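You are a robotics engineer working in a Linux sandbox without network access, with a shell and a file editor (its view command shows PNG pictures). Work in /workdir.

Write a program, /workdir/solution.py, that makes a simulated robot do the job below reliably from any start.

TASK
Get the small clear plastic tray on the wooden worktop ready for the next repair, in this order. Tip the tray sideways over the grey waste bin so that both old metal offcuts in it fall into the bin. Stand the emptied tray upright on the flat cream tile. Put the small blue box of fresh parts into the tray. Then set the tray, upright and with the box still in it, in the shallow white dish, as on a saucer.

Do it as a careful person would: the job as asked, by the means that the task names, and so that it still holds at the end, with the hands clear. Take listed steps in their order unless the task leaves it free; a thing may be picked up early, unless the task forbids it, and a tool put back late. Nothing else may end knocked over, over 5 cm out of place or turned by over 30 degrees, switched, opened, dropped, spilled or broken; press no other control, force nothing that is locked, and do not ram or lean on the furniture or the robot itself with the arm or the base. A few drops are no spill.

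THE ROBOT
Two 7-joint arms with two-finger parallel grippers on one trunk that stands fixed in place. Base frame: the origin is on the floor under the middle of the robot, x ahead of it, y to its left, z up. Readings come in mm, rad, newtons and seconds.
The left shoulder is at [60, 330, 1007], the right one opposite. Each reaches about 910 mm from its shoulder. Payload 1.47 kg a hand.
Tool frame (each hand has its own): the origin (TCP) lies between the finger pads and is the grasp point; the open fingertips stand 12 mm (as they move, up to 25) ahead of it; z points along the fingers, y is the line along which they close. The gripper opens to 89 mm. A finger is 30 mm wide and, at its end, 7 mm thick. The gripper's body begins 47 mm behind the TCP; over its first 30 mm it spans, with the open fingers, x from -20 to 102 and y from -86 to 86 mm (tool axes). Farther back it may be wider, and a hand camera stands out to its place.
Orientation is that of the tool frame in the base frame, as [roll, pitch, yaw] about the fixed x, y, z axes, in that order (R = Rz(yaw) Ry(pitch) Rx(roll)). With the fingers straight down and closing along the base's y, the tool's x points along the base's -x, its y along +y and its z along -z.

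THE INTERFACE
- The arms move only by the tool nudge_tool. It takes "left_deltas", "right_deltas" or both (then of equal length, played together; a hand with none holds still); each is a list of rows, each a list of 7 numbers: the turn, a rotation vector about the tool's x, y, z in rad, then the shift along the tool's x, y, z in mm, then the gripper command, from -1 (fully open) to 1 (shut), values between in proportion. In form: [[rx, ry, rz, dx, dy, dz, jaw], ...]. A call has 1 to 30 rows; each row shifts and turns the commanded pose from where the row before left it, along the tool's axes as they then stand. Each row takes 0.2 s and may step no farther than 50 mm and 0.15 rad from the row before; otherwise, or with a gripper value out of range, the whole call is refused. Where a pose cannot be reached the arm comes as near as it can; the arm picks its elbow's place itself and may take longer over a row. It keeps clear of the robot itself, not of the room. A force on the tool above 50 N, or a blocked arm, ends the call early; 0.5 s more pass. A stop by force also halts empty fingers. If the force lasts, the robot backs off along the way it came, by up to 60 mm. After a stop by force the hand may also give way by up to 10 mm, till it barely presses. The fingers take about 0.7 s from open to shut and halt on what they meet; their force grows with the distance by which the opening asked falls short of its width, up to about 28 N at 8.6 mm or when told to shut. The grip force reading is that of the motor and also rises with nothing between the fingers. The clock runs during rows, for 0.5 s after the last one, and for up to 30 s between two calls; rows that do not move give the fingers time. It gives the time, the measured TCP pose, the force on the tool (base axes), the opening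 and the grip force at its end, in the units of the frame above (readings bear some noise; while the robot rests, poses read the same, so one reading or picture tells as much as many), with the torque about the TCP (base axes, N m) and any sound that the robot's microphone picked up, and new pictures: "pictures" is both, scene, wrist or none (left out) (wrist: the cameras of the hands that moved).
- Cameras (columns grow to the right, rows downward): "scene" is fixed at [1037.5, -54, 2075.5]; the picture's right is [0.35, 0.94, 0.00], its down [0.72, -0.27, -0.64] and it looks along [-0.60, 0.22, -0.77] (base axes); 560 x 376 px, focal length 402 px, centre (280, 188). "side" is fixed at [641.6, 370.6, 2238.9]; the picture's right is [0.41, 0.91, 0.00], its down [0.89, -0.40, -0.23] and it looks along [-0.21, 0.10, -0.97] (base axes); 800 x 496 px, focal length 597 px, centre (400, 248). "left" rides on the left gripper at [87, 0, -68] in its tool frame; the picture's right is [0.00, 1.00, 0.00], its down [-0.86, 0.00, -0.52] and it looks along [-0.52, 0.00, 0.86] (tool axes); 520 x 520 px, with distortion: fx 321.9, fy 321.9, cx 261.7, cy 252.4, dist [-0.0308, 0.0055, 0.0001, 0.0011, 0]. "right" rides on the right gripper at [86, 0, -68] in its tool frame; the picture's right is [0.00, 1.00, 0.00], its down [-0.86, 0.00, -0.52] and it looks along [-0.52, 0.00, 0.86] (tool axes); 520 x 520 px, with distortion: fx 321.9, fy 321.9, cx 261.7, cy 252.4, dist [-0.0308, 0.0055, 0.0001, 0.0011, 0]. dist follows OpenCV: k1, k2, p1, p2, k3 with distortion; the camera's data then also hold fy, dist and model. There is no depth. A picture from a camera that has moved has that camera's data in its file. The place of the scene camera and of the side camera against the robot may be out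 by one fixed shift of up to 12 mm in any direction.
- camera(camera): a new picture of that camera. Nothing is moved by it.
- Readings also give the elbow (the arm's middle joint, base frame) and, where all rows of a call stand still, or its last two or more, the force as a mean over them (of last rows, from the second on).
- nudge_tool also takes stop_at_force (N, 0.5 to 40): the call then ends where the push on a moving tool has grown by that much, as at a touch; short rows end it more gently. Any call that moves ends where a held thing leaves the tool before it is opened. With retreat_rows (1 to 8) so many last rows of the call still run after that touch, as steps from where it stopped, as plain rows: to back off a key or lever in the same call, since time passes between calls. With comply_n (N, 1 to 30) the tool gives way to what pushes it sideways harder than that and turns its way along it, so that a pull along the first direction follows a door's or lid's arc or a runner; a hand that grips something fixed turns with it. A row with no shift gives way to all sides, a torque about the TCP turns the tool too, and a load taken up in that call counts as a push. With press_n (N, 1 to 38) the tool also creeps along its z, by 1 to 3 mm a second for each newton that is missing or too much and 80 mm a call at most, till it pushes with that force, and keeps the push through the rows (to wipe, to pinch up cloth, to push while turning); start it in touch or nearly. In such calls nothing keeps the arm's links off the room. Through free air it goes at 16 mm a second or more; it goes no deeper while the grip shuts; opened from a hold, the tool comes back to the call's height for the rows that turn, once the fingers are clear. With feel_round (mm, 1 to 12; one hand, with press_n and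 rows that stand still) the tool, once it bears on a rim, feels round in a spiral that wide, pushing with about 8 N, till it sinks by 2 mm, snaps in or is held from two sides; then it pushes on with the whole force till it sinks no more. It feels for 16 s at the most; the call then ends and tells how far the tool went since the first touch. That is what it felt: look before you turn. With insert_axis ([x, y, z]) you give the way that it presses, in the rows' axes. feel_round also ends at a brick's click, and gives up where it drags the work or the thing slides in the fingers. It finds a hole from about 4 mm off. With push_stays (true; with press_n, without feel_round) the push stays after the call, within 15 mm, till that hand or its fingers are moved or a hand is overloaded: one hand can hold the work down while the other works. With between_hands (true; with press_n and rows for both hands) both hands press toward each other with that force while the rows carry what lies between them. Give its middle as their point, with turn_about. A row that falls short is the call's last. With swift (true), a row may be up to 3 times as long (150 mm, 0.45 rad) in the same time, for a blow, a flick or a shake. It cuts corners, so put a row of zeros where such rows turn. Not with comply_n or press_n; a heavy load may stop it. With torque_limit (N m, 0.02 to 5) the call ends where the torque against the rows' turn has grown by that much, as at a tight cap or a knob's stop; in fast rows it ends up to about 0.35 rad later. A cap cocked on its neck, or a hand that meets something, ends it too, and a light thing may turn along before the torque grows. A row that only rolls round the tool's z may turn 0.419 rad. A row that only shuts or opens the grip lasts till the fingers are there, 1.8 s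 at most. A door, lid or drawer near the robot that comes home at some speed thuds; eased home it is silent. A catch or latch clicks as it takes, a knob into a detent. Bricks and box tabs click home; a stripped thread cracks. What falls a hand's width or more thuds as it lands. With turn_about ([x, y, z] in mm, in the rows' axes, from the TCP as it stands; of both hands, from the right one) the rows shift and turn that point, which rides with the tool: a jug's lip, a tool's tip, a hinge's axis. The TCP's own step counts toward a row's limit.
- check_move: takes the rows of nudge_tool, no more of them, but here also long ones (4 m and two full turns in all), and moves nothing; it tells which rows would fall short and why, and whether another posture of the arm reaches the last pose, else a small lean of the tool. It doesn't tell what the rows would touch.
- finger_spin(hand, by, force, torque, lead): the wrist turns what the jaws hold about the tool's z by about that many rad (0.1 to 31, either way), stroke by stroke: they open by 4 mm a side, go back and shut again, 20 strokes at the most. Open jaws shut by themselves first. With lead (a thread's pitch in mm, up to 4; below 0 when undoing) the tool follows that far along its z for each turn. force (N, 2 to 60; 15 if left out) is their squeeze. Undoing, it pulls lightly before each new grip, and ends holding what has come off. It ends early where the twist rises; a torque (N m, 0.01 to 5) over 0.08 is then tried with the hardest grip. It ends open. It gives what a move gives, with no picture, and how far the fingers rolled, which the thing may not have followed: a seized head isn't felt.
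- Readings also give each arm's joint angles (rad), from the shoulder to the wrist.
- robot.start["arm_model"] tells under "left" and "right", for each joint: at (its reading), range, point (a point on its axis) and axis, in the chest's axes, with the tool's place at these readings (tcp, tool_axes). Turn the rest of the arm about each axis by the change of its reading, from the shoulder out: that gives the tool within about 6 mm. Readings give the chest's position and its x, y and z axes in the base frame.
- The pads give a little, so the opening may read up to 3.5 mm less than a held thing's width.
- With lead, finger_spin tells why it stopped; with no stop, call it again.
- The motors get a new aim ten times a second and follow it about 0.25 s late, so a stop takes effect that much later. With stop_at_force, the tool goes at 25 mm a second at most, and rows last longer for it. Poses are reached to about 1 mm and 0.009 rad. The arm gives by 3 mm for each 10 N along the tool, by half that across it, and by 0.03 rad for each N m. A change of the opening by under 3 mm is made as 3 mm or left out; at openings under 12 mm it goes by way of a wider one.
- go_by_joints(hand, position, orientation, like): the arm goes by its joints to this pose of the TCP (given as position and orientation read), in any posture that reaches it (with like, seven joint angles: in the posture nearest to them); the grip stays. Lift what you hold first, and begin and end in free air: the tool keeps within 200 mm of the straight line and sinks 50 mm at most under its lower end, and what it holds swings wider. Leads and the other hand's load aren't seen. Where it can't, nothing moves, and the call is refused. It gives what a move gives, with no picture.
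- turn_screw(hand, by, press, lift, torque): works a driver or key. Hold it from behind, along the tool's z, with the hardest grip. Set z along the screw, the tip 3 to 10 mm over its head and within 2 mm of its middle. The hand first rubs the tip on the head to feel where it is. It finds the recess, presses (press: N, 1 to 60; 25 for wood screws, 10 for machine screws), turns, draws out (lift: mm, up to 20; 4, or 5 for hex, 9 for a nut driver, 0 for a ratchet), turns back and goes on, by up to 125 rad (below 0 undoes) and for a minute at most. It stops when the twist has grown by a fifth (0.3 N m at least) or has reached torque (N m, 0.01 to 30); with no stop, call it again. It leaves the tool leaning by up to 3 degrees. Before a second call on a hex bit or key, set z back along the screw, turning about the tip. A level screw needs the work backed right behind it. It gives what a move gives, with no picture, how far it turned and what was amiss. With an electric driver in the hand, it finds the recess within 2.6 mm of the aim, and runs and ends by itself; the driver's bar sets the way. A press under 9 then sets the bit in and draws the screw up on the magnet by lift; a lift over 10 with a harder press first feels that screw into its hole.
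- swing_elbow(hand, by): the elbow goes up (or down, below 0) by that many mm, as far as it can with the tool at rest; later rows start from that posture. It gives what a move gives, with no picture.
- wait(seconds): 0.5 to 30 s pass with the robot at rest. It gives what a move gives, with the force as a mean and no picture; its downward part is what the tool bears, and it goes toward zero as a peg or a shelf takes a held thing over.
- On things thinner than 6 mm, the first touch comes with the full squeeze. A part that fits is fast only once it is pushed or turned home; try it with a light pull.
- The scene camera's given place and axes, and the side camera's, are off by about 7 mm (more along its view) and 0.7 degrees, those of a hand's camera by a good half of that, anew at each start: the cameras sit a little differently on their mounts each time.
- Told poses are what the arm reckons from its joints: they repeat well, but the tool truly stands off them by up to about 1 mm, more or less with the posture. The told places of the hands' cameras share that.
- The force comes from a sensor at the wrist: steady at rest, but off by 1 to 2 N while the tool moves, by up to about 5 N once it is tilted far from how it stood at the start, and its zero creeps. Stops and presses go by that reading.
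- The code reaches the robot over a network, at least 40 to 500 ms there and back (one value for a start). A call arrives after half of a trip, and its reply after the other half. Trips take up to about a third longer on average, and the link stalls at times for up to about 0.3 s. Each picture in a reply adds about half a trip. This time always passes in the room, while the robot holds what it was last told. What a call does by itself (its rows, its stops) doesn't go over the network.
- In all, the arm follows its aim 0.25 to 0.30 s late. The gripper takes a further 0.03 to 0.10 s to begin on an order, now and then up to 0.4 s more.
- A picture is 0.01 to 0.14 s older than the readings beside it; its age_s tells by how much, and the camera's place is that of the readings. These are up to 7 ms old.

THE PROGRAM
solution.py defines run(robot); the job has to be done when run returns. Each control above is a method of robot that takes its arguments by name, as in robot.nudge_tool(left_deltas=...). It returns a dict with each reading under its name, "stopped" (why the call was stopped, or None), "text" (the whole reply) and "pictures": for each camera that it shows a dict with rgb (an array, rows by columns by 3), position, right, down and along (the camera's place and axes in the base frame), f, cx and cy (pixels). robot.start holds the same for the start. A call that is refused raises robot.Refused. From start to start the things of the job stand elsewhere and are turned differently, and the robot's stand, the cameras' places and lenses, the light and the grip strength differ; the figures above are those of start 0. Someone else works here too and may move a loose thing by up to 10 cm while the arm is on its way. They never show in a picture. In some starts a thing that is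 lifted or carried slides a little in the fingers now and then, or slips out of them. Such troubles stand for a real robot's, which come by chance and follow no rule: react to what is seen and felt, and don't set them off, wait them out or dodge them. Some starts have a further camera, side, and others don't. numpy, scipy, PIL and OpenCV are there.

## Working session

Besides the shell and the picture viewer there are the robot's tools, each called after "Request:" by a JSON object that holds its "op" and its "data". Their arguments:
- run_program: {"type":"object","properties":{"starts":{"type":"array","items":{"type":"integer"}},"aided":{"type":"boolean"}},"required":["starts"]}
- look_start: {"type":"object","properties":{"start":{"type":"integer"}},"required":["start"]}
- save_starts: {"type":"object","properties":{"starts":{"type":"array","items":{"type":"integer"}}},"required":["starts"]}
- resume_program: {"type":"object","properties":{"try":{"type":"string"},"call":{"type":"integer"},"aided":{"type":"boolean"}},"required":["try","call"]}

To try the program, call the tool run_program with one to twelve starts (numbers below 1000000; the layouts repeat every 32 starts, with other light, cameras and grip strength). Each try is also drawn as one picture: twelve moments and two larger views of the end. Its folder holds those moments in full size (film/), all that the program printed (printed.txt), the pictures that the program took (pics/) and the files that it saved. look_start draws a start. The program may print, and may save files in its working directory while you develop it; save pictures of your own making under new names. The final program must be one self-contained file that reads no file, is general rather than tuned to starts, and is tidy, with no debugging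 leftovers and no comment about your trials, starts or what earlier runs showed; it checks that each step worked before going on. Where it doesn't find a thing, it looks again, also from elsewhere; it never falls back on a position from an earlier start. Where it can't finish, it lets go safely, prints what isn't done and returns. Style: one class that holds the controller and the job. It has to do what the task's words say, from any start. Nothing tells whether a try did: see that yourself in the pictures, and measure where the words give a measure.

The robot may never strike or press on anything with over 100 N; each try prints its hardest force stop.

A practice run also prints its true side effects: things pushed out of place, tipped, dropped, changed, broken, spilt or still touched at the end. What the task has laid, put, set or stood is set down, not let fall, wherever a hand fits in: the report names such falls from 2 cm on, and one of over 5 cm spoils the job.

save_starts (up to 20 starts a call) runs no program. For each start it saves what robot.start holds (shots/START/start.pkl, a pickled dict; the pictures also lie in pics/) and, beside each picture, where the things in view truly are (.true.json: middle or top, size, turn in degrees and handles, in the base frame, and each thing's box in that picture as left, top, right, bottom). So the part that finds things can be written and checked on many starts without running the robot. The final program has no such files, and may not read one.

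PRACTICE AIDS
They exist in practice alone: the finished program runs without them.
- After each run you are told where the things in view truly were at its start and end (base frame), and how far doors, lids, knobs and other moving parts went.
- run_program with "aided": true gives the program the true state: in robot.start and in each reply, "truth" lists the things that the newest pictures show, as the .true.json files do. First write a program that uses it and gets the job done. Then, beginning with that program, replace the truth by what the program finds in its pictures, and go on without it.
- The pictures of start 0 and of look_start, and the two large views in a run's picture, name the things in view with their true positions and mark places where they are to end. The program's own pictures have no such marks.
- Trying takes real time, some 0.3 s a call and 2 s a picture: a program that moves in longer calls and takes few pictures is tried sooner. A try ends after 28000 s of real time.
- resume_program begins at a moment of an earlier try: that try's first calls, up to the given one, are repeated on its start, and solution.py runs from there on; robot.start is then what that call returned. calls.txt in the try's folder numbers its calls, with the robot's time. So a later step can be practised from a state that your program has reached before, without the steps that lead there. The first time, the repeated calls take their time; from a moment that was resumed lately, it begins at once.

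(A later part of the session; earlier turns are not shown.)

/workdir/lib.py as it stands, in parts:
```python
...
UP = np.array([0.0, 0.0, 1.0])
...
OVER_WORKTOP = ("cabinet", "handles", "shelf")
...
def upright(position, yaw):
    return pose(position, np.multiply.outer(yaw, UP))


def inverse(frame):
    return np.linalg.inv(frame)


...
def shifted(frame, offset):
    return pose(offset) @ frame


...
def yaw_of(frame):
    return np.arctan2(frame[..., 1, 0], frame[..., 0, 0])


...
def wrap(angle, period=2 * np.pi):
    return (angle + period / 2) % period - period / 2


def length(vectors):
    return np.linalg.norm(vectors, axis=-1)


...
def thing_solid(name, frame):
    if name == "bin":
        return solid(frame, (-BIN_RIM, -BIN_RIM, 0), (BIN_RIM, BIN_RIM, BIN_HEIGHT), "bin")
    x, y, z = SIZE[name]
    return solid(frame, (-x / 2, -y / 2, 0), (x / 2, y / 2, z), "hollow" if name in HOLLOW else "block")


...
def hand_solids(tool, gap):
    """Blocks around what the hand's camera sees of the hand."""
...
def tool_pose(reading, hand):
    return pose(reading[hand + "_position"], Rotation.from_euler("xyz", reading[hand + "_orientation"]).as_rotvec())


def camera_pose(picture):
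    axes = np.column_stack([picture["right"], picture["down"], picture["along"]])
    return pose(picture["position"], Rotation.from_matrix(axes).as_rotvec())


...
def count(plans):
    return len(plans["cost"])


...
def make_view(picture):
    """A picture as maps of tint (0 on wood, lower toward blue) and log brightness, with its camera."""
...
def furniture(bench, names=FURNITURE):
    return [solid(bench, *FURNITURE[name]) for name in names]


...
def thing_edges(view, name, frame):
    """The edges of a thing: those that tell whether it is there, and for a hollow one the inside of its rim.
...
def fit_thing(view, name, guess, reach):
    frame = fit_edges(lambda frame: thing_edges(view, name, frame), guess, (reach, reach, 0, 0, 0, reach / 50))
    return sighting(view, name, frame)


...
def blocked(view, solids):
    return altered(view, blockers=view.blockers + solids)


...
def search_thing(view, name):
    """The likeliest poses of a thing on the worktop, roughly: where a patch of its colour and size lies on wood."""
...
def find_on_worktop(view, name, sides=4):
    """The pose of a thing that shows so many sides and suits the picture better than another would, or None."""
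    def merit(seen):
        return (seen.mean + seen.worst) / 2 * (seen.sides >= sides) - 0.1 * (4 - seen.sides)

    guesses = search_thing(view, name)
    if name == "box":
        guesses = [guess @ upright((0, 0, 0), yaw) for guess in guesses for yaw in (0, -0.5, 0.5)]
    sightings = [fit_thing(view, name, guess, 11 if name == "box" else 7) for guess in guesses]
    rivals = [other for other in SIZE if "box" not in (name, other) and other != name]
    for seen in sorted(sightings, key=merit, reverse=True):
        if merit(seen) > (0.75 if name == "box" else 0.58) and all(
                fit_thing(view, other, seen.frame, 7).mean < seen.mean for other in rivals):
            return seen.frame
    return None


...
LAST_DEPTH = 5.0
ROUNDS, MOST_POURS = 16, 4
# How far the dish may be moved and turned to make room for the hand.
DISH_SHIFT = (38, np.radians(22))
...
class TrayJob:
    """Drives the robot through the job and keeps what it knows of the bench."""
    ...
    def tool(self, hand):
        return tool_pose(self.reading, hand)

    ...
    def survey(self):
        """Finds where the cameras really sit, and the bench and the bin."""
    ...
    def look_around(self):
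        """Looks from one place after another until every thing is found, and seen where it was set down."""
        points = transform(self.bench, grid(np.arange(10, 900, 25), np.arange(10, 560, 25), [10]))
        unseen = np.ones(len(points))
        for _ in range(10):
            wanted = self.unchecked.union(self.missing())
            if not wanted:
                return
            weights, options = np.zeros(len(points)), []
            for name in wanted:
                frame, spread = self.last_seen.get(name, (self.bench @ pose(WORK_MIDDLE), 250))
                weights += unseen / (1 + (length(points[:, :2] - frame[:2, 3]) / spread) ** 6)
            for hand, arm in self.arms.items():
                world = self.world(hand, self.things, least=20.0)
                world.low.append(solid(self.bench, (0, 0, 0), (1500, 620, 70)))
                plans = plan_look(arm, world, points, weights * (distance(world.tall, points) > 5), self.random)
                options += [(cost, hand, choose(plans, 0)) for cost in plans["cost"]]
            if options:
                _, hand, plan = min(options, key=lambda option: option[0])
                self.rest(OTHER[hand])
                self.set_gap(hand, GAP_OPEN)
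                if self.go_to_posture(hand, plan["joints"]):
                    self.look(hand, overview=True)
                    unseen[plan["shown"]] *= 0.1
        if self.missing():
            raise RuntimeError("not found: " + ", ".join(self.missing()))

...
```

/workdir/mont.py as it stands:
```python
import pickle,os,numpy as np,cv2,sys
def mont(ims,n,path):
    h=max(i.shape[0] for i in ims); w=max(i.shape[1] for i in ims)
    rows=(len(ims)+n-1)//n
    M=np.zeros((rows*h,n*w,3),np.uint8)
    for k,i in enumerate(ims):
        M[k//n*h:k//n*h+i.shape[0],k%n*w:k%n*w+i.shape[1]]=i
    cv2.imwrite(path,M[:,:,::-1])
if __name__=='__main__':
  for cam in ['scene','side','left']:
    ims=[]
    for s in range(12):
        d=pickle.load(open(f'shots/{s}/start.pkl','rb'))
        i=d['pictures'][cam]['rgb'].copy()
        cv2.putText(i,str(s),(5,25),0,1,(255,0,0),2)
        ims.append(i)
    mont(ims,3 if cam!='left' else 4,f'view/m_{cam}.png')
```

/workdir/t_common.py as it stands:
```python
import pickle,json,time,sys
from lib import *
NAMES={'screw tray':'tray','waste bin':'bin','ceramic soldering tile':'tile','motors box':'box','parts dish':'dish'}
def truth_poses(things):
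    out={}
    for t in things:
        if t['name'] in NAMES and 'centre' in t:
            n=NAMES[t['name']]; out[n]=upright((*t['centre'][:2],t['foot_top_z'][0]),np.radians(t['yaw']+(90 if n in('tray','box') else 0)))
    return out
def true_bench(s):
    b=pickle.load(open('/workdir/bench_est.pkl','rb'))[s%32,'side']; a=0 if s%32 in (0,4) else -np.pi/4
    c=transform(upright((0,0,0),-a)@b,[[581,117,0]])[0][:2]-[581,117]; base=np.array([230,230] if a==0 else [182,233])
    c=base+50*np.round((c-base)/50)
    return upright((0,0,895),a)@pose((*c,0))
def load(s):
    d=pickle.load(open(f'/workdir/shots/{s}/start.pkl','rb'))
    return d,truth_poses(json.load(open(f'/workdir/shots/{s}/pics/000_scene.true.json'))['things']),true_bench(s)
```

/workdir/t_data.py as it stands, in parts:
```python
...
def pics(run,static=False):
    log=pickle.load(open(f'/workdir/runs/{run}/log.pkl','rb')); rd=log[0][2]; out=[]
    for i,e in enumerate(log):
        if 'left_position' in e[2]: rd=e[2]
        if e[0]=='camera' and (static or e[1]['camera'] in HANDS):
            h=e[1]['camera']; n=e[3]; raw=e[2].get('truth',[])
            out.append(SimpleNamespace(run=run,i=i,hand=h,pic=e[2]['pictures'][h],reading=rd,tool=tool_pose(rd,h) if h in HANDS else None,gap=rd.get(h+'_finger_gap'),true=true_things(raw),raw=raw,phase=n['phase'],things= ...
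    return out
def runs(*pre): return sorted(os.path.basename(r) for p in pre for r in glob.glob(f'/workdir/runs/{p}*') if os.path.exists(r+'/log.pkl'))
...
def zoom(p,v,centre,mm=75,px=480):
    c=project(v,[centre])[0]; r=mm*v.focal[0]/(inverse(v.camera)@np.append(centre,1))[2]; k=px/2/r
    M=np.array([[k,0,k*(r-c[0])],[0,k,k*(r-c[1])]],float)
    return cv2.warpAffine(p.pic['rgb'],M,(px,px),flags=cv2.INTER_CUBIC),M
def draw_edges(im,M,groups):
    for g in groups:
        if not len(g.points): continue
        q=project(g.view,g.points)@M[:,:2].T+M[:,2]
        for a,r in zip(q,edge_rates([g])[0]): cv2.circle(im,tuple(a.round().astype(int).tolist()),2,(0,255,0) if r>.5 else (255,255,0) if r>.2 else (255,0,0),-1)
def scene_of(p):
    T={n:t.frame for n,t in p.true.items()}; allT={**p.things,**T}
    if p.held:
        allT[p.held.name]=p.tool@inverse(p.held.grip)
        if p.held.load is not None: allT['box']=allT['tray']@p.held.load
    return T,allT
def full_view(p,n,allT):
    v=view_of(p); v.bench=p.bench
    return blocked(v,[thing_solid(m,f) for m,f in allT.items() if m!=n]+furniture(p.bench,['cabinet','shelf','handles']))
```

```bash
cd /workdir; cat > t_111.py <<'E'
from t_data import *
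from mont import mont
start=pickle.load(open('shots/111/start.pkl','rb'))
class R: pass
R.start=start
job=TrayJob(R); job.survey()
print(job.bench[:3,3],np.degrees(yaw_of(job.bench)),true_bench(111)[:3,3],job.things['bin'][:3,3],job.camera_shifts)
box=upright((672,166,895),np.radians(1))
ims=[]
for f in ('050_left','099_left','127_right','148_left','165_right'):
    hand=f.split('_')[1]; pic=json.load(open(f'runs/042_start111/pics/{f}.json')); pic['rgb']=cv2.imread(f'runs/042_start111/pics/{f}.png')[:,:,::-1].copy()
    told=inverse(tool_pose(start,hand))@camera_pose(start['pictures'][hand]); tool=camera_pose(pic)@inverse(told)
    v=make_view(pic); v.bench=job.bench; v.camera=shifted(v.camera,tool[:3,:3]@job.camera_shifts[hand]); v.blockers=hand_solids(tool,88.8)
    v=blocked(v,furniture(job.bench,OVER_WORKTOP)+[thing_solid('bin',job.things['bin'])])
    g=search_thing(v,'box'); print(f,'dist',length(v.camera[:3,3]-box[:3,3]),'guesses',[(a[:2,3].round().tolist(),round(np.degrees(yaw_of(a)))) for a in g])
    s=fit_thing(v,'box',box,11); print('  truefit',s.frame[:2,3],np.degrees(yaw_of(s.frame)),s.sides,s.share,s.mean,s.worst,s.inner)
    for a in g:
        for y in (0,-.5,.5):
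            q=fit_thing(v,'box',a@upright((0,0,0),y),11); print('    ',q.frame[:2,3],round(np.degrees(yaw_of(q.frame))),q.sides,np.round([q.share,q.mean,q.worst,q.inner],2))
    print('  found',find_on_worktop(v,'box',3) is not None)
    im,M=zoom(SimpleNamespace(pic=pic),v,box[:3,3]+17*UP,60,400); draw_edges(im,M,thing_edges(v,'box',s.frame)); ims.append(im)
mont(ims,5,'view/m.png')
E
python3 t_111.py
```

```text
[299.03  34.33 895.  ] -45.076596997666634 [293.45  36.06 895.  ] [518.31  62.94 895.  ] {'scene': array([  0.19, -19.81,   0.  ]), 'left': array([-1.86,  1.06, -3.5 ]), 'right': array([-3.35, -0.84,  3.17])}
050_left dist 507.0240698314777 guesses [([675.0, 161.0], -5)]
  truefit [674.42 165.35] -0.1817254524573238 4 1.0691489361702127 0.8597612394325769 0.5996949328826024 0.682298007508507
     [674.55 165.37] -1 4 [1.05 0.86 0.59 0.68]
     [674.62 165.33] -9 4 [1.04 0.82 0.47 0.63]
     [674.38 164.98] 5 4 [1.07 0.85 0.64 0.65]
  found False
099_left dist 524.5211097240344 guesses [([675.0, 161.0], 5)]
  truefit [673.45 165.11] 0.34348585974593165 4 1.0372340425531914 0.8769155859947204 0.5987561295429865 0.7336336758453399
     [673.6  165.03] 1 4 [1.05 0.88 0.62 0.73]
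     [673.64 165.25] -4 4 [1.04 0.86 0.52 0.73]
     [673.69 164.79] 9 4 [1.05 0.82 0.62 0.67]
  found False
127_right dist 541.3769850386658 guesses [([673.0, 170.0], -5), ([604.0, -102.0], 5), ([635.0, -99.0], 5), ([686.0, -190.0], -35)]
  truefit [672.58 169.16] 0.3434858597459315 4 1.053191489361702 0.7888062160575029 0.18717013895511628 0.7157040152087575
     [672.58 169.13] -2 4 [1.05 0.79 0.18 0.72]
     [673.07 168.7 ] -14 4 [1.05 0.63 0.12 0.61]
     [672.66 169.51] 7 4 [1.04 0.77 0.24 0.68]
     [600.86 -97.77] 7 4 [ 0.99  0.    0.   -0.04]
     [ 605.64 -101.68] -21 4 [1.02 0.   0.   0.01]
     [ 602.76 -101.78] 33 4 [0.99 0.   0.   0.  ]
     [ 638.57 -102.13] 7 4 [ 1.02  0.    0.   -0.06]
     [636.7  -97.18] -21 4 [0.96 0.   0.   0.01]
     [634.37 -98.18] 32 4 [0.99 0.   0.   0.  ]
     [ 682.23 -190.34] -40 4 [0.97 0.   0.   0.  ]
     [ 682.2  -190.16] -44 4 [ 0.97  0.    0.   -0.  ]
     [ 684.02 -190.77] -8 4 [0.99 0.   0.   0.  ]
  found False
148_left dist 478.29400307049195 guesses [([673.0, 164.0], -5)]
  truefit [673.16 164.93] 0.6060915158475588 4 1.0372340425531914 0.9216843861799974 0.7328086312000568 0.799342776183039
     [673.28 164.96] 0 4 [1.04 0.92 0.72 0.8 ]
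     [673.35 165.74] -9 4 [1.07 0.77 0.35 0.75]
     [673.2 164.9] 5 4 [1.04 0.9  0.73 0.78]
  found True
165_right dist 423.67631843671813 guesses [([673.0, 164.0], 5), ([805.0, -105.0], -35), ([610.0, -108.0], 5)]
  truefit [671.31 163.12] 1.853468382330288 4 0.9893617021276596 0.5899713529694465 -0.15397271811962127 0.7787751741707325
     [671.15 162.89] 3 4 [ 0.99  0.6  -0.14  0.76]
     [673.04 162.47] -9 4 [ 1.01  0.58 -0.24  0.7 ]
     [671.17 163.43] 9 4 [ 1.01  0.59 -0.07  0.7 ]
     [ 806.23 -104.38] -36 3 [ 0.54  0.    0.   -0.04]
     [ 808.44 -108.68] -58 3 [0.46 0.   0.   0.  ]
     [ 809.73 -109.15] -11 2 [ 0.43  0.    0.   -0.01]
     [ 607.45 -107.04] 7 4 [ 1.05  0.    0.   -0.01]
     [ 607.58 -105.83] 1 4 [ 1.05  0.    0.   -0.01]
     [ 607.32 -106.73] 9 4 [ 1.05  0.    0.   -0.03]
  found False
```

View /workdir/view/m.png

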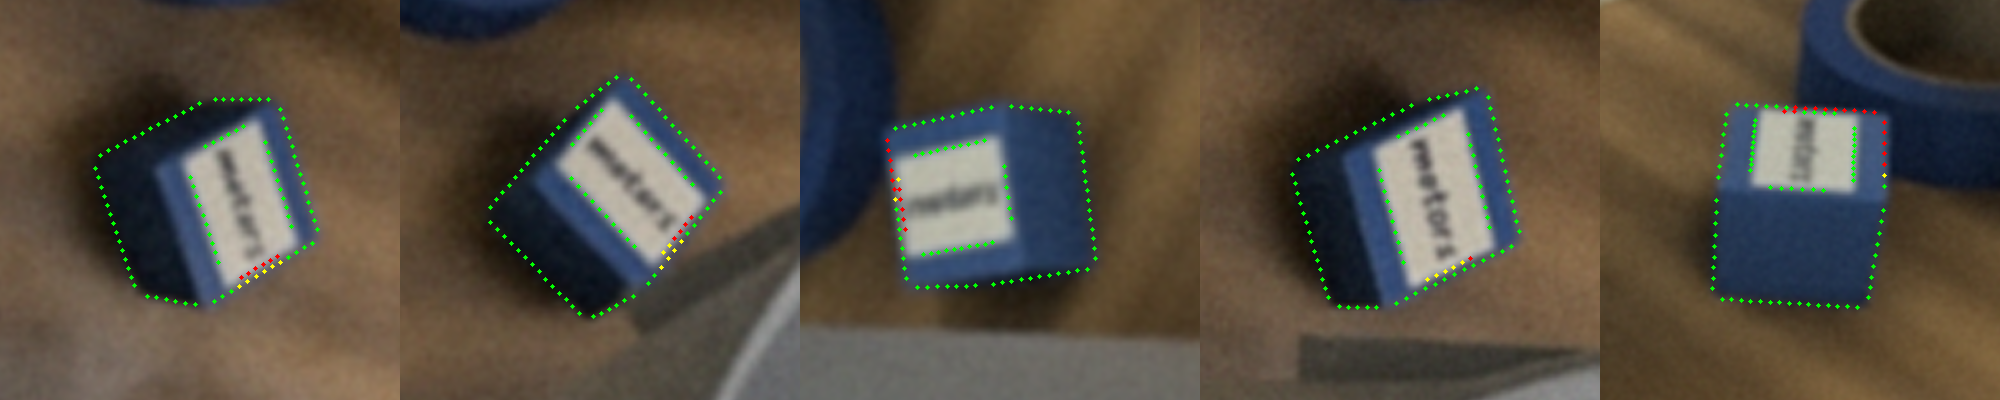

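```bash
cd /workdir; nproc; ls runs/*/log.pkl | cut -d/ -f2 | cut -d_ -f1 | uniq -c | tr '\n' ' '; cat > t_boxfind.py <<'E'
from t_data import *
from multiprocessing import Pool
def one(r):
    rows=[]
    try: P=pics(r)
    except Exception as e: return rows
    for k,p in enumerate(P):
        if not(p.phase in('look_around','after') or k%4==0) or p.bench is None or not p.raw: continue
        T,allT=scene_of(p); carried=() if not p.held else (p.held.name,'box') if p.held.load is not None else (p.held.name,)
        if 'box' in carried: continue
        v=full_view(p,None,{n:f for n,f in allT.items() if n in carried or n=='bin'}); eye=v.camera[:3,3]
        guesses=[g@upright((0,0,0),y) for g in search_thing(v,'box') for y in (0,-.5,.5)]
        for g in guesses:
            s=fit_thing(v,'box',g,11)
            if s.sides<3 or s.mean<.3: continue
            b=allT.get('box')
            off=length(s.frame[:2,3]-b[:2,3]) if b is not None else 999
            rows.append(dict(r=r,i=p.i,off=off,yaw=abs(wrap(yaw_of(s.frame)-yaw_of(b),np.pi/2)) if b is not None else 9,z=b[2,3]-895 if b is not None else 0,true='box' in T,tilt=p.true['box'].tilt if 'box' in T else 0,
                 sides=s.sides,share=s.share,mean=s.mean,worst=s.worst,inner=s.inner,d=length(s.frame[:3,3]-eye),phase=p.phase))
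    return rows
if __name__=='__main__':
    rows=sum(Pool(2).map(one,runs(*sys.argv[1:]),1),[]); pickle.dump(rows,open('rows5.pkl','wb')); print(len(rows))
E
time timeout 560 python3 t_boxfind.py 041 039 02
```

```text
2
      1 003       1 004       1 005       1 006       1 007       1 008       2 009       6 012      10 013       6 014      10 015       8 016       8 017      12 018      12 021      12 022       4 023       6 024       6 025       4 026      12 027       2 028       2 031      10 039       1 040       6 041 1809
real	3m26.473s
user	6m35.815s
sys	0m2.466s
```

```bash
cd /workdir; cat > t_boxfind2.py <<'E'
import pickle,numpy as np,collections,sys
rows=sum((pickle.load(open(f,'rb')) for f in sys.argv[1:]),[])
def old(w): return (w['mean']+w['worst'])/2-.1*(4-w['sides'])
def new(w,k=1.): return (w['mean']+max(w['worst'],k*w['inner']))/2-.1*(4-w['sides'])
def new2(w): return (w['mean']+(w['worst']+w['inner'])/2)/2-.1*(4-w['sides'])
by=collections.defaultdict(list)
for w in rows: by[w['r'],w['i']].append(w)
for name,f,th in (('old',old,.75),('old',old,.7),('new',new,.75),('new',new,.72),('new',new,.7),('new2',new2,.72),('new2',new2,.7)):
    c=collections.Counter(); bad=[]
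    for key,ws in by.items():
        w=max(ws,key=f); ok=f(w)>th; tab=abs(w['z'])<2
        if not ok: c['miss',tab,any(x['off']<10 and x['sides']==4 for x in ws)]+=1
        else:
            right=w['off']<10 and w['yaw']<.15
            c['right' if right else 'wrong',tab]+=1
            if not right and (tab or w['off']>45): bad.append((key,round(w['off']),round(w['yaw'],2),w['true'],round(w['d']),w['sides'],round(w['mean'],2),round(w['worst'],2),round(w['inner'],2)))
    print(name,th,sorted(c.items(),key=str))
    for b in bad[:8]: print('    ',b)
far=[w for w in rows if w['off']>45 and w['true']]
print(len(far),[(round(w['mean'],2),round(w['worst'],2),round(w['inner'],2),w['sides']) for w in sorted(far,key=new)[-10:]])
E
python3 t_boxfind2.py rows5.pkl | sed 's/np.float[0-9]*//g; s/np.//g'
```

```text
old 0.75 [(('miss', False_, False), 58), (('miss', False_, True), 115), (('miss', True_, False), 6), (('miss', True_, True), 7), (('right', False_), 25), (('right', True_), 396), (('wrong', False_), 4), (('wrong', True_), 3)]
     (('021_start54', 7), 13, (0.02), True, 559, 4, (0.89), (0.7), (0.62))
     (('023_start48', 125), 4, (0.17), True, 563, 3, (0.93), (0.91), (0.87))
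     (('023_start61', 120), 13, (0.02), True, 527, 4, (0.87), (0.79), (0.1))
     (('025_start67', 186), 49, (0.05), True, 640, 4, (0.82), (0.74), (0.21))
old 0.7 [(('miss', False_, False), 53), (('miss', False_, True), 106), (('miss', True_, False), 6), (('miss', True_, True), 4), (('right', False_), 35), (('right', True_), 399), (('wrong', False_), 8), (('wrong', True_), 3)]
     (('021_start54', 7), 13, (0.02), True, 559, 4, (0.89), (0.7), (0.62))
     (('023_start48', 125), 4, (0.17), True, 563, 3, (0.93), (0.91), (0.87))
     (('023_start61', 120), 13, (0.02), True, 527, 4, (0.87), (0.79), (0.1))
     (('025_start67', 186), 49, (0.05), True, 640, 4, (0.82), (0.74), (0.21))
new 0.75 [(('miss', False_, False), 52), (('miss', False_, True), 97), (('miss', True_, False), 6), (('miss', True_, True), 2), (('right', False_), 43), (('right', True_), 401), (('wrong', False_), 10), (('wrong', True_), 3)]
     (('021_start54', 7), 13, (0.02), True, 559, 4, (0.89), (0.7), (0.62))
     (('023_start48', 125), 4, (0.17), True, 563, 3, (0.93), (0.91), (0.87))
     (('023_start61', 120), 13, (0.02), True, 527, 4, (0.87), (0.79), (0.1))
     (('025_start67', 186), 49, (0.05), True, 640, 4, (0.82), (0.74), (0.21))
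new 0.72 [(('miss', False_, False), 51), (('miss', False_, True), 92), (('miss', True_, False), 6), (('right', False_), 48), (('right', True_), 403), (('wrong', False_), 11), (('wrong', True_), 3)]
     (('021_start54', 7), 13, (0.02), True, 559, 4, (0.89), (0.7), (0.62))
     (('023_start48', 125), 4, (0.17), True, 563, 3, (0.93), (0.91), (0.87))
     (('023_start61', 120), 13, (0.02), True, 527, 4, (0.87), (0.79), (0.1))
     (('025_start67', 186), 49, (0.05), True, 640, 4, (0.82), (0.74), (0.21))
new 0.7 [(('miss', False_, False), 49), (('miss', False_, True), 84), (('miss', True_, False), 6), (('right', False_), 56), (('right', True_), 403), (('wrong', False_), 13), (('wrong', True_), 3)]
     (('021_start54', 7), 13, (0.02), True, 559, 4, (0.89), (0.7), (0.62))
     (('023_start48', 125), 4, (0.17), True, 563, 3, (0.93), (0.91), (0.87))
     (('023_start61', 120), 13, (0.02), True, 527, 4, (0.87), (0.79), (0.1))
     (('025_start67', 186), 49, (0.05), True, 640, 4, (0.82), (0.74), (0.21))
new2 0.72 [(('miss', False_, False), 55), (('miss', False_, True), 101), (('miss', True_, False), 7), (('miss', True_, True), 3), (('right', False_), 39), (('right', True_), 400), (('wrong', False_), 7), (('wrong', True_), 2)]
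     (('021_start54', 7), 13, (0.02), True, 559, 4, (0.89), (0.7), (0.62))
     (('023_start48', 125), 4, (0.17), True, 563, 3, (0.93), (0.91), (0.87))
new2 0.7 [(('miss', False_, False), 54), (('miss', False_, True), 99), (('miss', True_, False), 7), (('miss', True_, True), 3), (('right', False_), 41), (('right', True_), 400), (('wrong', False_), 8), (('wrong', True_), 2)]
     (('021_start54', 7), 13, (0.02), True, 559, 4, (0.89), (0.7), (0.62))
     (('023_start48', 125), 4, (0.17), True, 563, 3, (0.93), (0.91), (0.87))
11 [((0.4), (0.01), (0.49), 3), ((0.38), (0.03), (0.51), 3), ((0.44), (-0.15), (0.51), 3), ((0.68), (-0.08), (0.2), 4), ((0.53), (0.03), (0.57), 3), ((0.59), (0.36), (0.12), 4), ((0.77), (0.29), (0.07), 4), ((0.57), (-0.18), (0.75), 3), ((0.79), (0.49), (0.11), 4), ((0.82), (0.74), (0.21), 4)]
```

```bash
cd /workdir; cat > t_poured.py <<'E'
import sys,glob,json,cv2,numpy as np
from mont import mont
ims=[]
for d in sorted(glob.glob(f'runs/{sys.argv[1]}_start*'),key=lambda d:int(d.split('start')[1])):
    F=[f for f in sorted(glob.glob(d+'/pics/*.png')) if '/000_' not in f and 'scene' not in f and 'side' not in f]
    N=[int(f.split('/')[-1].split('_')[0]) for f in F]
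    ks=[k for k in range(1,len(N)) if N[k]==N[k-1]+1]
    print(d,[N[k] for k in ks])
    for k,t in ((ks[0],'before'),(ks[-1]+1,f'after {len(ks)}')):
        im=cv2.imread(F[k])[:,:,::-1]; im=np.clip(im*(110/np.median(im))**.5,0,255).astype(np.uint8)
        im=cv2.resize(im[20:440,50:470],(300,300),interpolation=cv2.INTER_AREA); cv2.putText(im,d.split('start')[1]+' '+t,(3,15),0,.5,(255,0,255),1); ims.append(im)
mont(ims,6,'view/m.png')
E
python3 t_poured.py 042
```

```text
runs/042_start106 [44]
runs/042_start107 [44]
runs/042_start108 [44]
runs/042_start109 [36]
runs/042_start110 [38]
runs/042_start111 [183]
runs/042_start112 [79]
runs/042_start113 [44]
runs/042_start114 [35]
runs/042_start115 [35]
runs/042_start116 [37]
runs/042_start117 [45]
```

View /workdir/view/m.png

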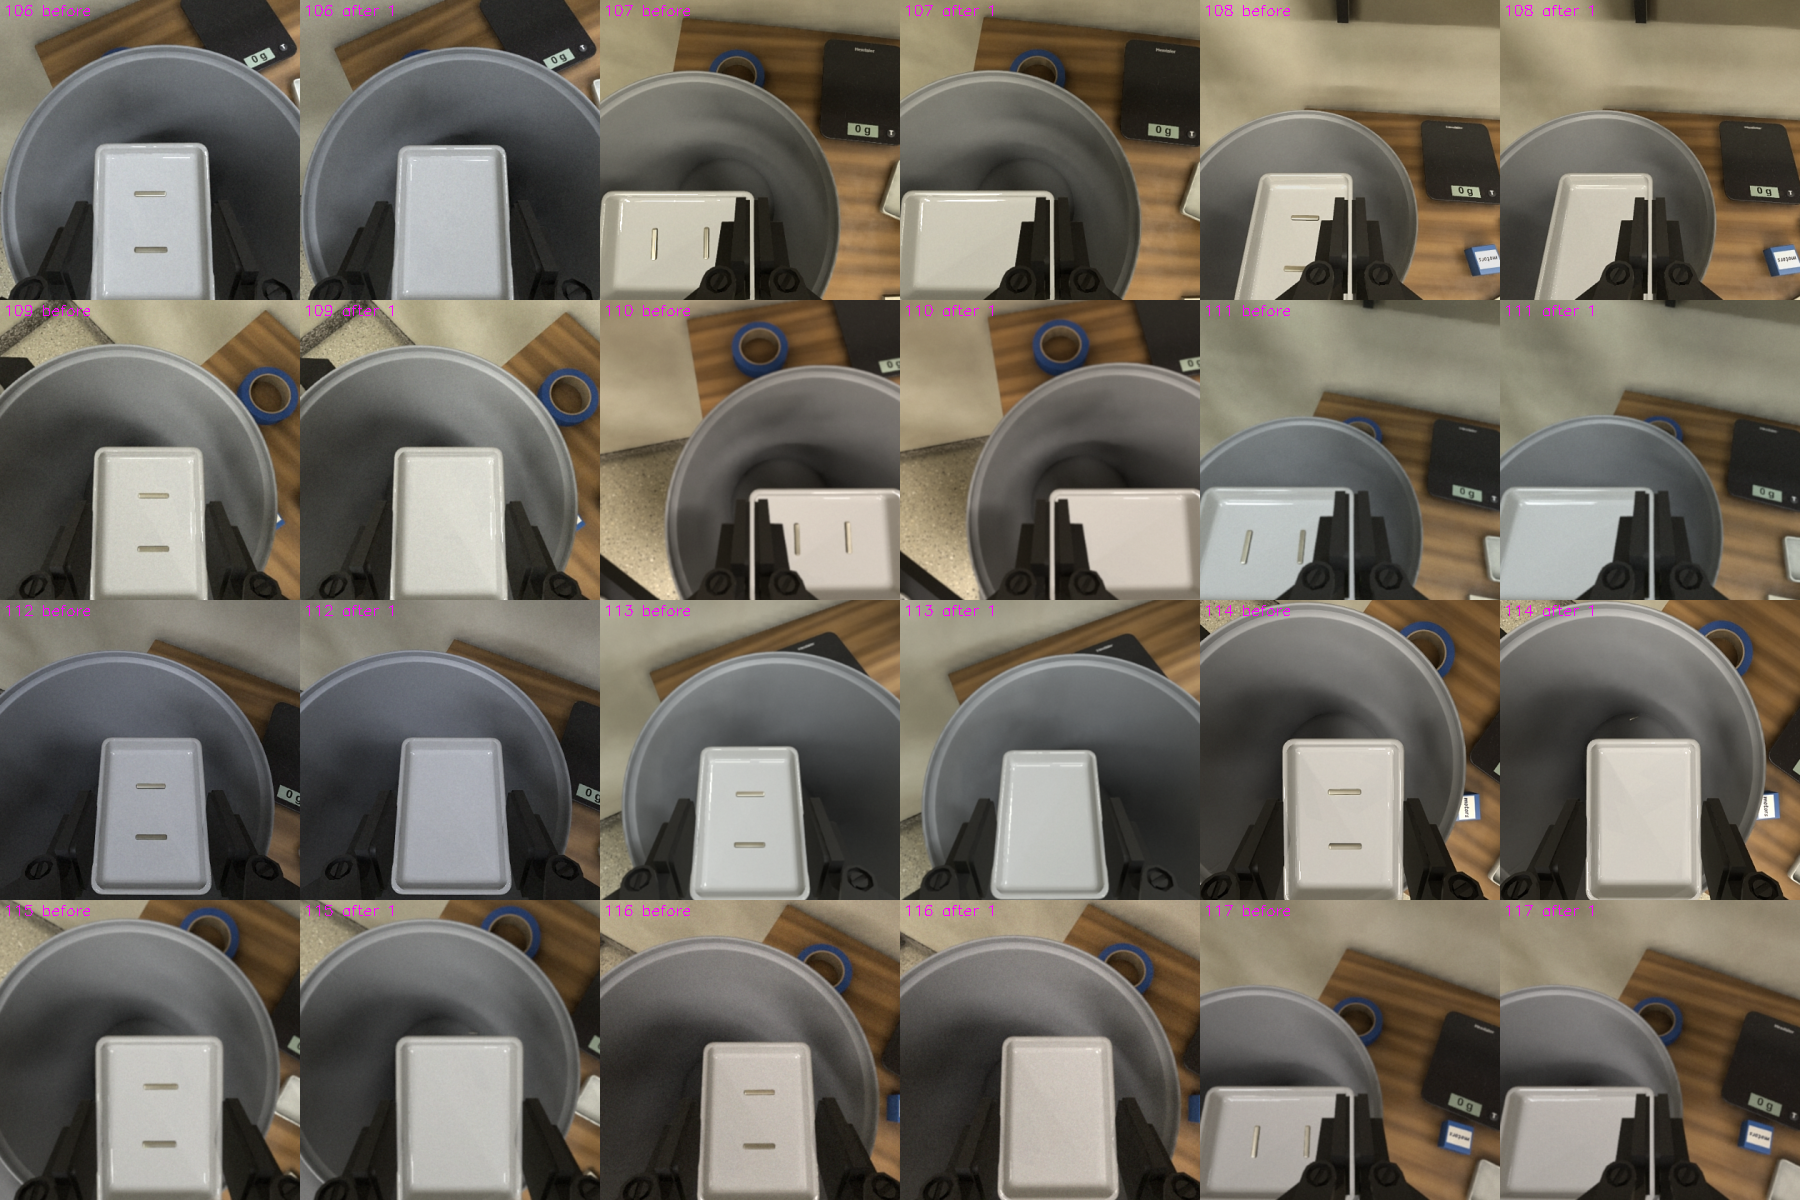

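View /workdir/runs/042_start109/film.png

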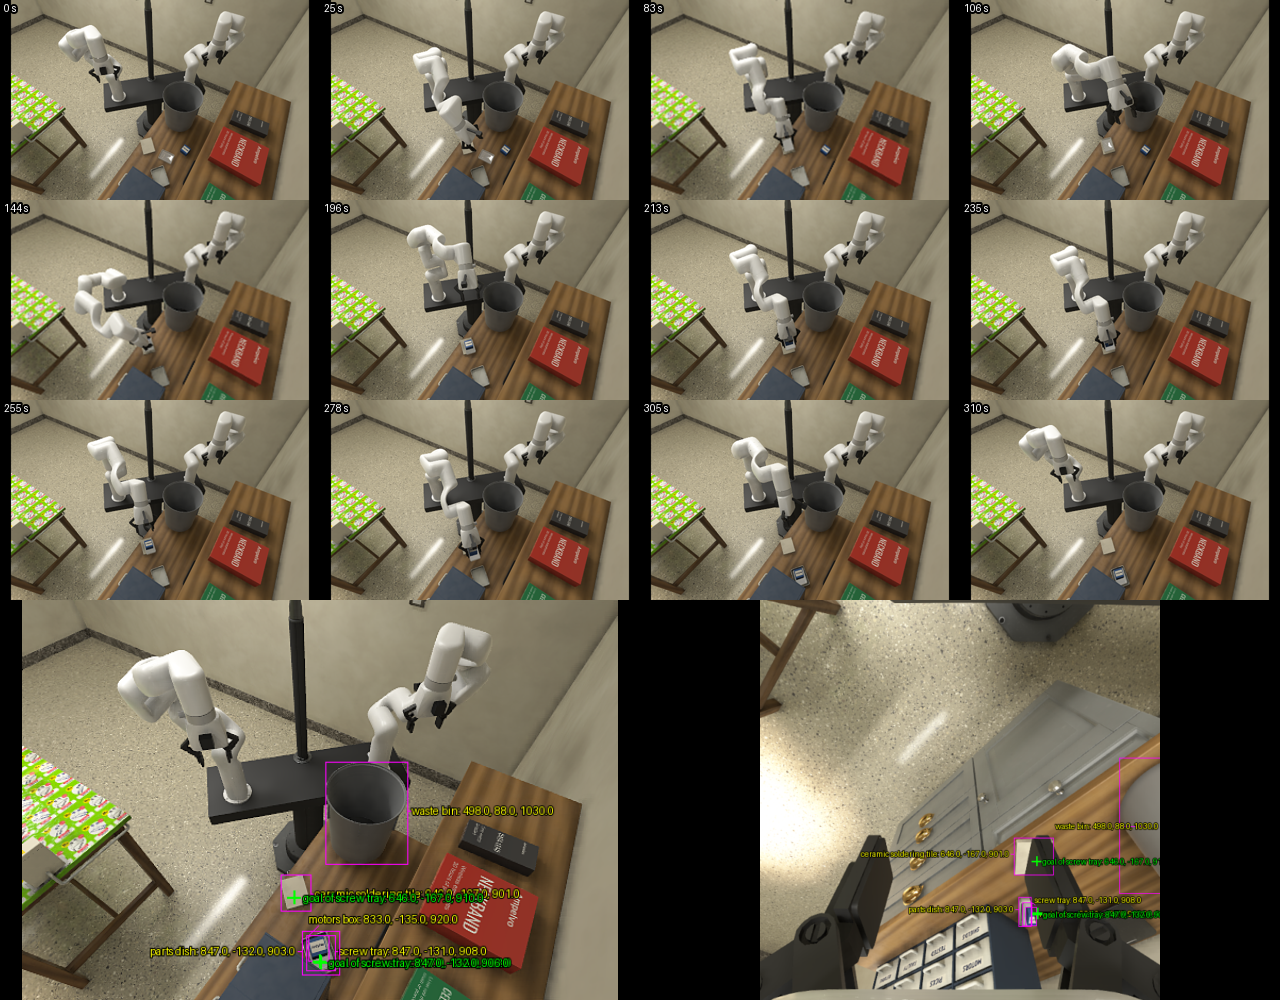

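```bash
cd /workdir; cat > t_wrist.py <<'E'
import glob,cv2,sys,numpy as np
from mont import mont
d='runs/'+sys.argv[1].replace('_','_start'); a,b=map(int,sys.argv[2:4])
F=[f for f in sorted(glob.glob(d+'/pics/*.png')) if 'scene' not in f and 'side' not in f and a<=int(f.split('/')[-1].split('_')[0])<=b]
ims=[]
for f in F:
    im=cv2.imread(f)[:,:,::-1].copy(); im=cv2.resize(im,(320,320),interpolation=cv2.INTER_AREA); cv2.putText(im,f.split('/')[-1][:-4],(3,15),0,.5,(255,0,255),1); ims.append(im)
mont(ims,min(6,len(ims)),'view/m.png')
E
python3 t_wrist.py 042_109 110 204; sed -n '120,204p' runs/042_start109/calls.txt | awk '{printf "%s:%s%s ",$1,$2,substr($4,1,1)}'
```

```text
120:191.6c 121:192.3c 122:195.2n 123:195.6c 124:197.7g 125:198.2c 126:198.9c 127:201.5n 128:201.9c 129:202.6c 130:204.4n 131:207.4n 132:209.2n 133:209.6c 134:212.8n 135:213.2c 136:213.9c 137:216.1n 138:216.6c 139:217.3c 140:219.7n 141:220.1c 142:220.8c 143:223.1n 144:223.6c 145:224.3c 146:227.8n 147:228.2c 148:228.9c 149:231.7n 150:232.1c 151:232.8c 152:234.8n 153:235.3c 154:236.0c 155:238.8n 156:242.3n 157:243.9n 158:246.2n 159:248.2n 160:248.6c 161:249.3c 162:252.4n 163:252.8c 164:254.8g 165:255.2c 166:257.1g 167:257.6c 168:258.3c 169:260.9n 170:261.3c 171:262.0c 172:263.8n 173:265.2n 174:268.2n 175:270.0n 176:270.4c 177:273.7n 178:274.1c 179:274.8c 180:277.1n 181:277.5c 182:278.2c 183:280.3n 184:280.7c 185:281.4c 186:283.6n 187:284.0c 188:284.7c 189:286.7n 190:288.1n 191:289.4n 192:291.6n 193:293.6n 194:295.2n 195:297.4n 196:299.4n 197:299.8c 198:300.5c 199:301.6c 200:304.2g 201:304.6c 202:307.1g 203:307.6c 204:310.1g 
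```

View /workdir/view/m.png

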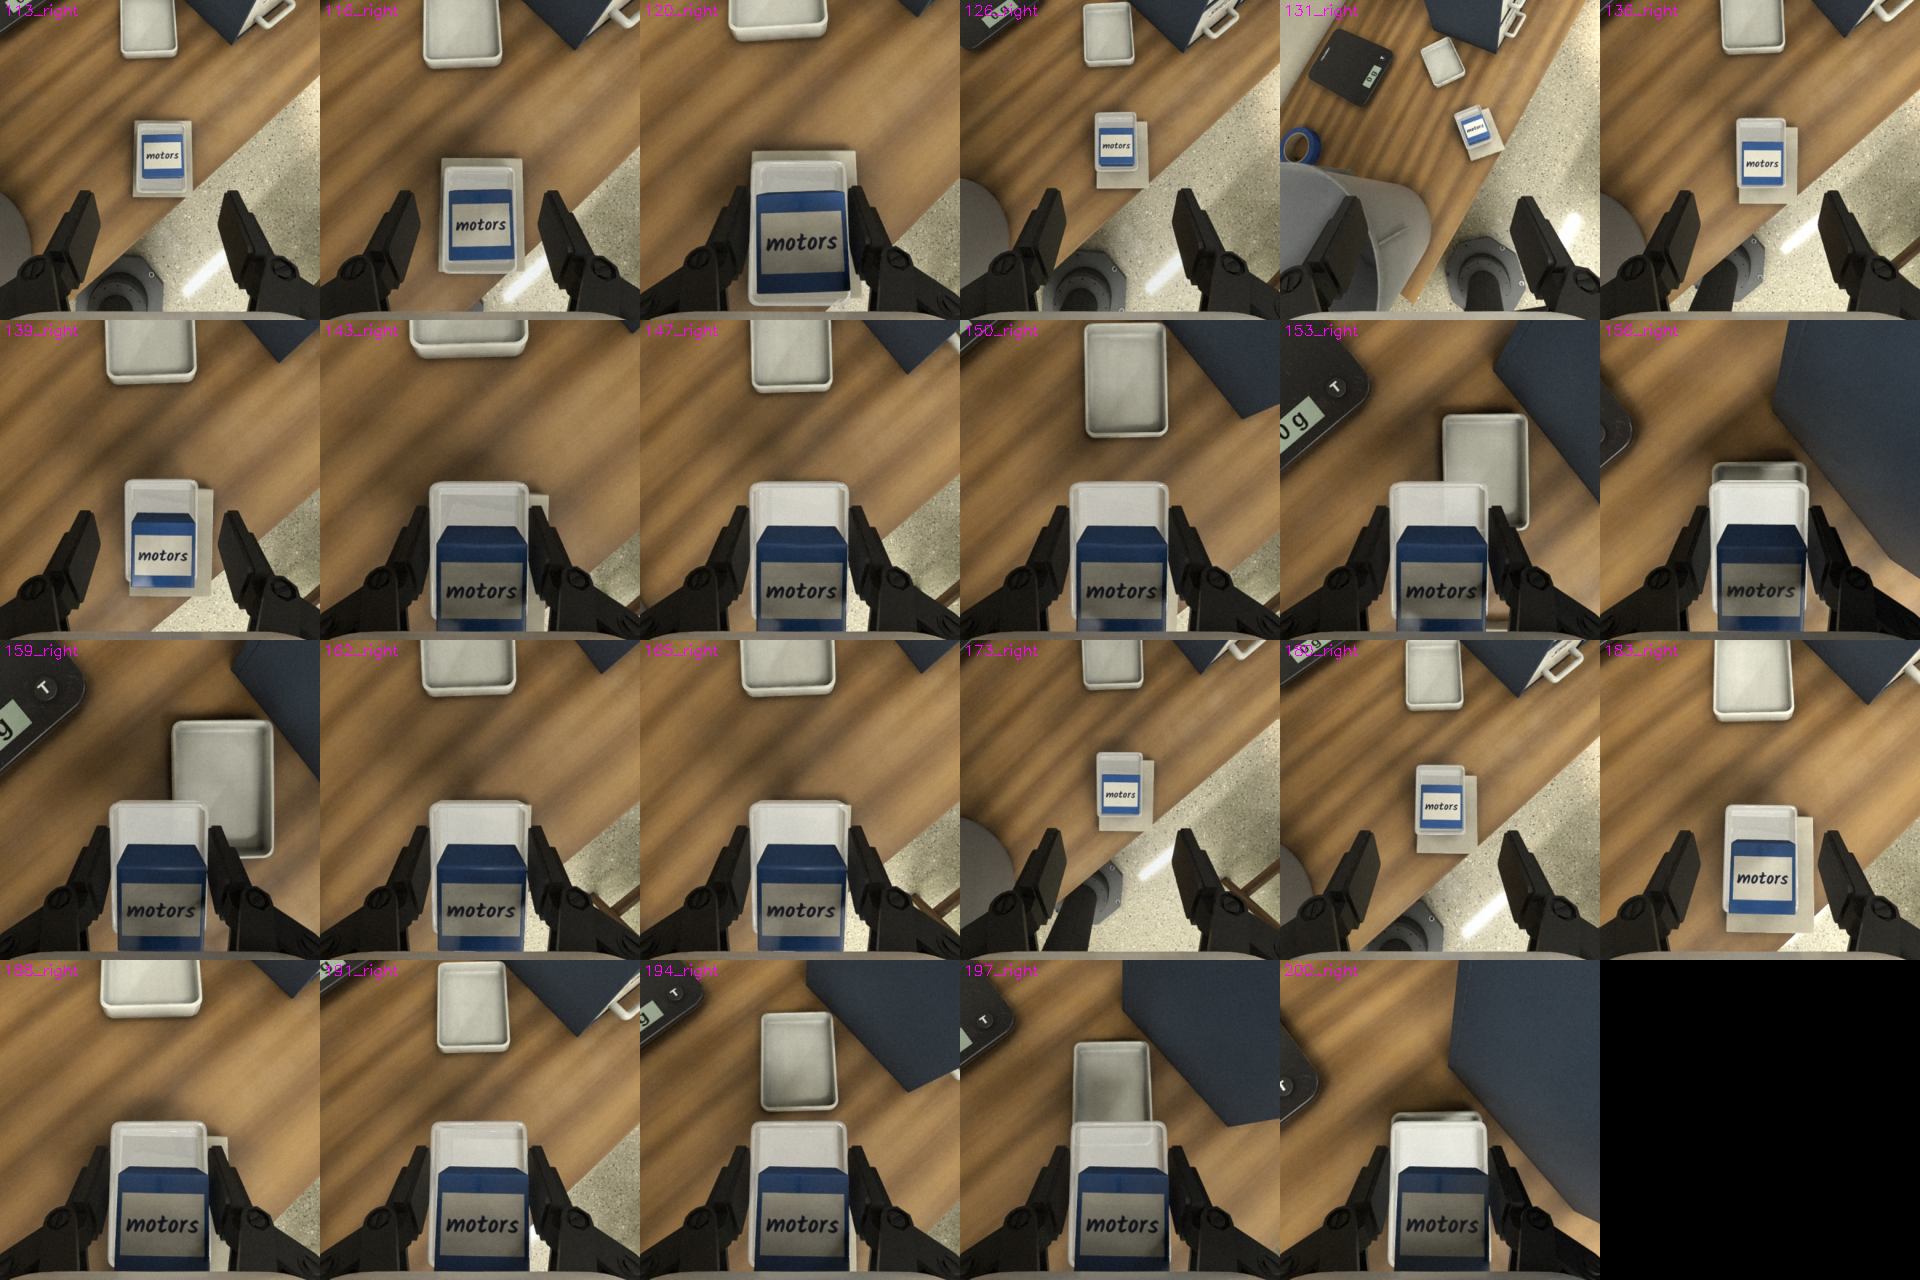

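```bash
cd /workdir; cat ed.py; python3 - <<'E'
p='src/32_find.py'; s=open(p).read()
old='''    """The pose of a thing that shows so many sides and suits the picture better than another would, or None."""
    def merit(seen):
        return (seen.mean + seen.worst) / 2 * (seen.sides >= sides) - 0.1 * (4 - seen.sides)
'''
new='''    """The pose of a thing that shows so many sides and suits the picture better than another would, or None.

    The box's label makes up for a side that is blurred or stands against something blue.
    """
    def merit(seen):
        proof = max(seen.worst, seen.inner) if name == "box" else seen.worst
        return (seen.mean + proof) / 2 * (seen.sides >= sides) - 0.1 * (4 - seen.sides)
'''
assert s.count(old)==1; open(p,'w').write(s.replace(old,new))
p='src/55_look.py'; s=open(p).read()
old='''        unseen = np.ones(len(points))
        for _ in range(10):
'''
new='''        unseen = np.ones(len(points))
        for _ in range(MOST_LOOKS):
'''
assert s.count(old)==1; open(p,'w').write(s.replace(old,new))
p='src/40_steps.py'; s=open(p).read()
old='ROUNDS, MOST_POURS = 16, 4\n'; new='ROUNDS, MOST_POURS, MOST_LOOKS = 16, 4, 16\n'
assert s.count(old)==1; open(p,'w').write(s.replace(old,new))
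E
sh build.sh; python3 t_111.py | grep -E 'dist|found'; cp lib.py solution.py; diff final_c11.py solution.py; md5sum solution.py
```

```text
def sub(path,old,new,cnt=1):
    s=open(path).read(); assert old in s,(path,old); open(path,'w').write(s.replace(old,new) if cnt==0 else s.replace(old,new,cnt))
def between(path,a,b,new):
    s=open(path).read(); i=s.index(a); j=s.index(b,i) if b else len(s); open(path,'w').write(s[:i]+new+s[j:])
050_left dist 507.0240698314777 guesses [([675.0, 161.0], -5)]
  found True
099_left dist 524.5211097240344 guesses [([675.0, 161.0], 5)]
  found True
127_right dist 541.3769850386658 guesses [([673.0, 170.0], -5), ([604.0, -102.0], 5), ([635.0, -99.0], 5), ([686.0, -190.0], -35)]
  found True
148_left dist 478.29400307049195 guesses [([673.0, 164.0], -5)]
  found True
165_right dist 423.67631843671813 guesses [([673.0, 164.0], 5), ([805.0, -105.0], -35), ([610.0, -108.0], 5)]
  found False
1141c1141,1144
<     """The pose of a thing that shows so many sides and suits the picture better than another would, or None."""
---
>     """The pose of a thing that shows so many sides and suits the picture better than another would, or None.
> 
>     The box's label makes up for a side that is blurred or stands against something blue.
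>     """
1143c1146,1147
<         return (seen.mean + seen.worst) / 2 * (seen.sides >= sides) - 0.1 * (4 - seen.sides)
---
>         proof = max(seen.worst, seen.inner) if name == "box" else seen.worst
>         return (seen.mean + proof) / 2 * (seen.sides >= sides) - 0.1 * (4 - seen.sides)
1321c1325
< ROUNDS, MOST_POURS = 16, 4
---
> ROUNDS, MOST_POURS, MOST_LOOKS = 16, 4, 16
1823c1827
<         for _ in range(10):
---
>         for _ in range(MOST_LOOKS):
2bb5814ec7ea86d12ad8ddc1b77579b3  solution.py
```

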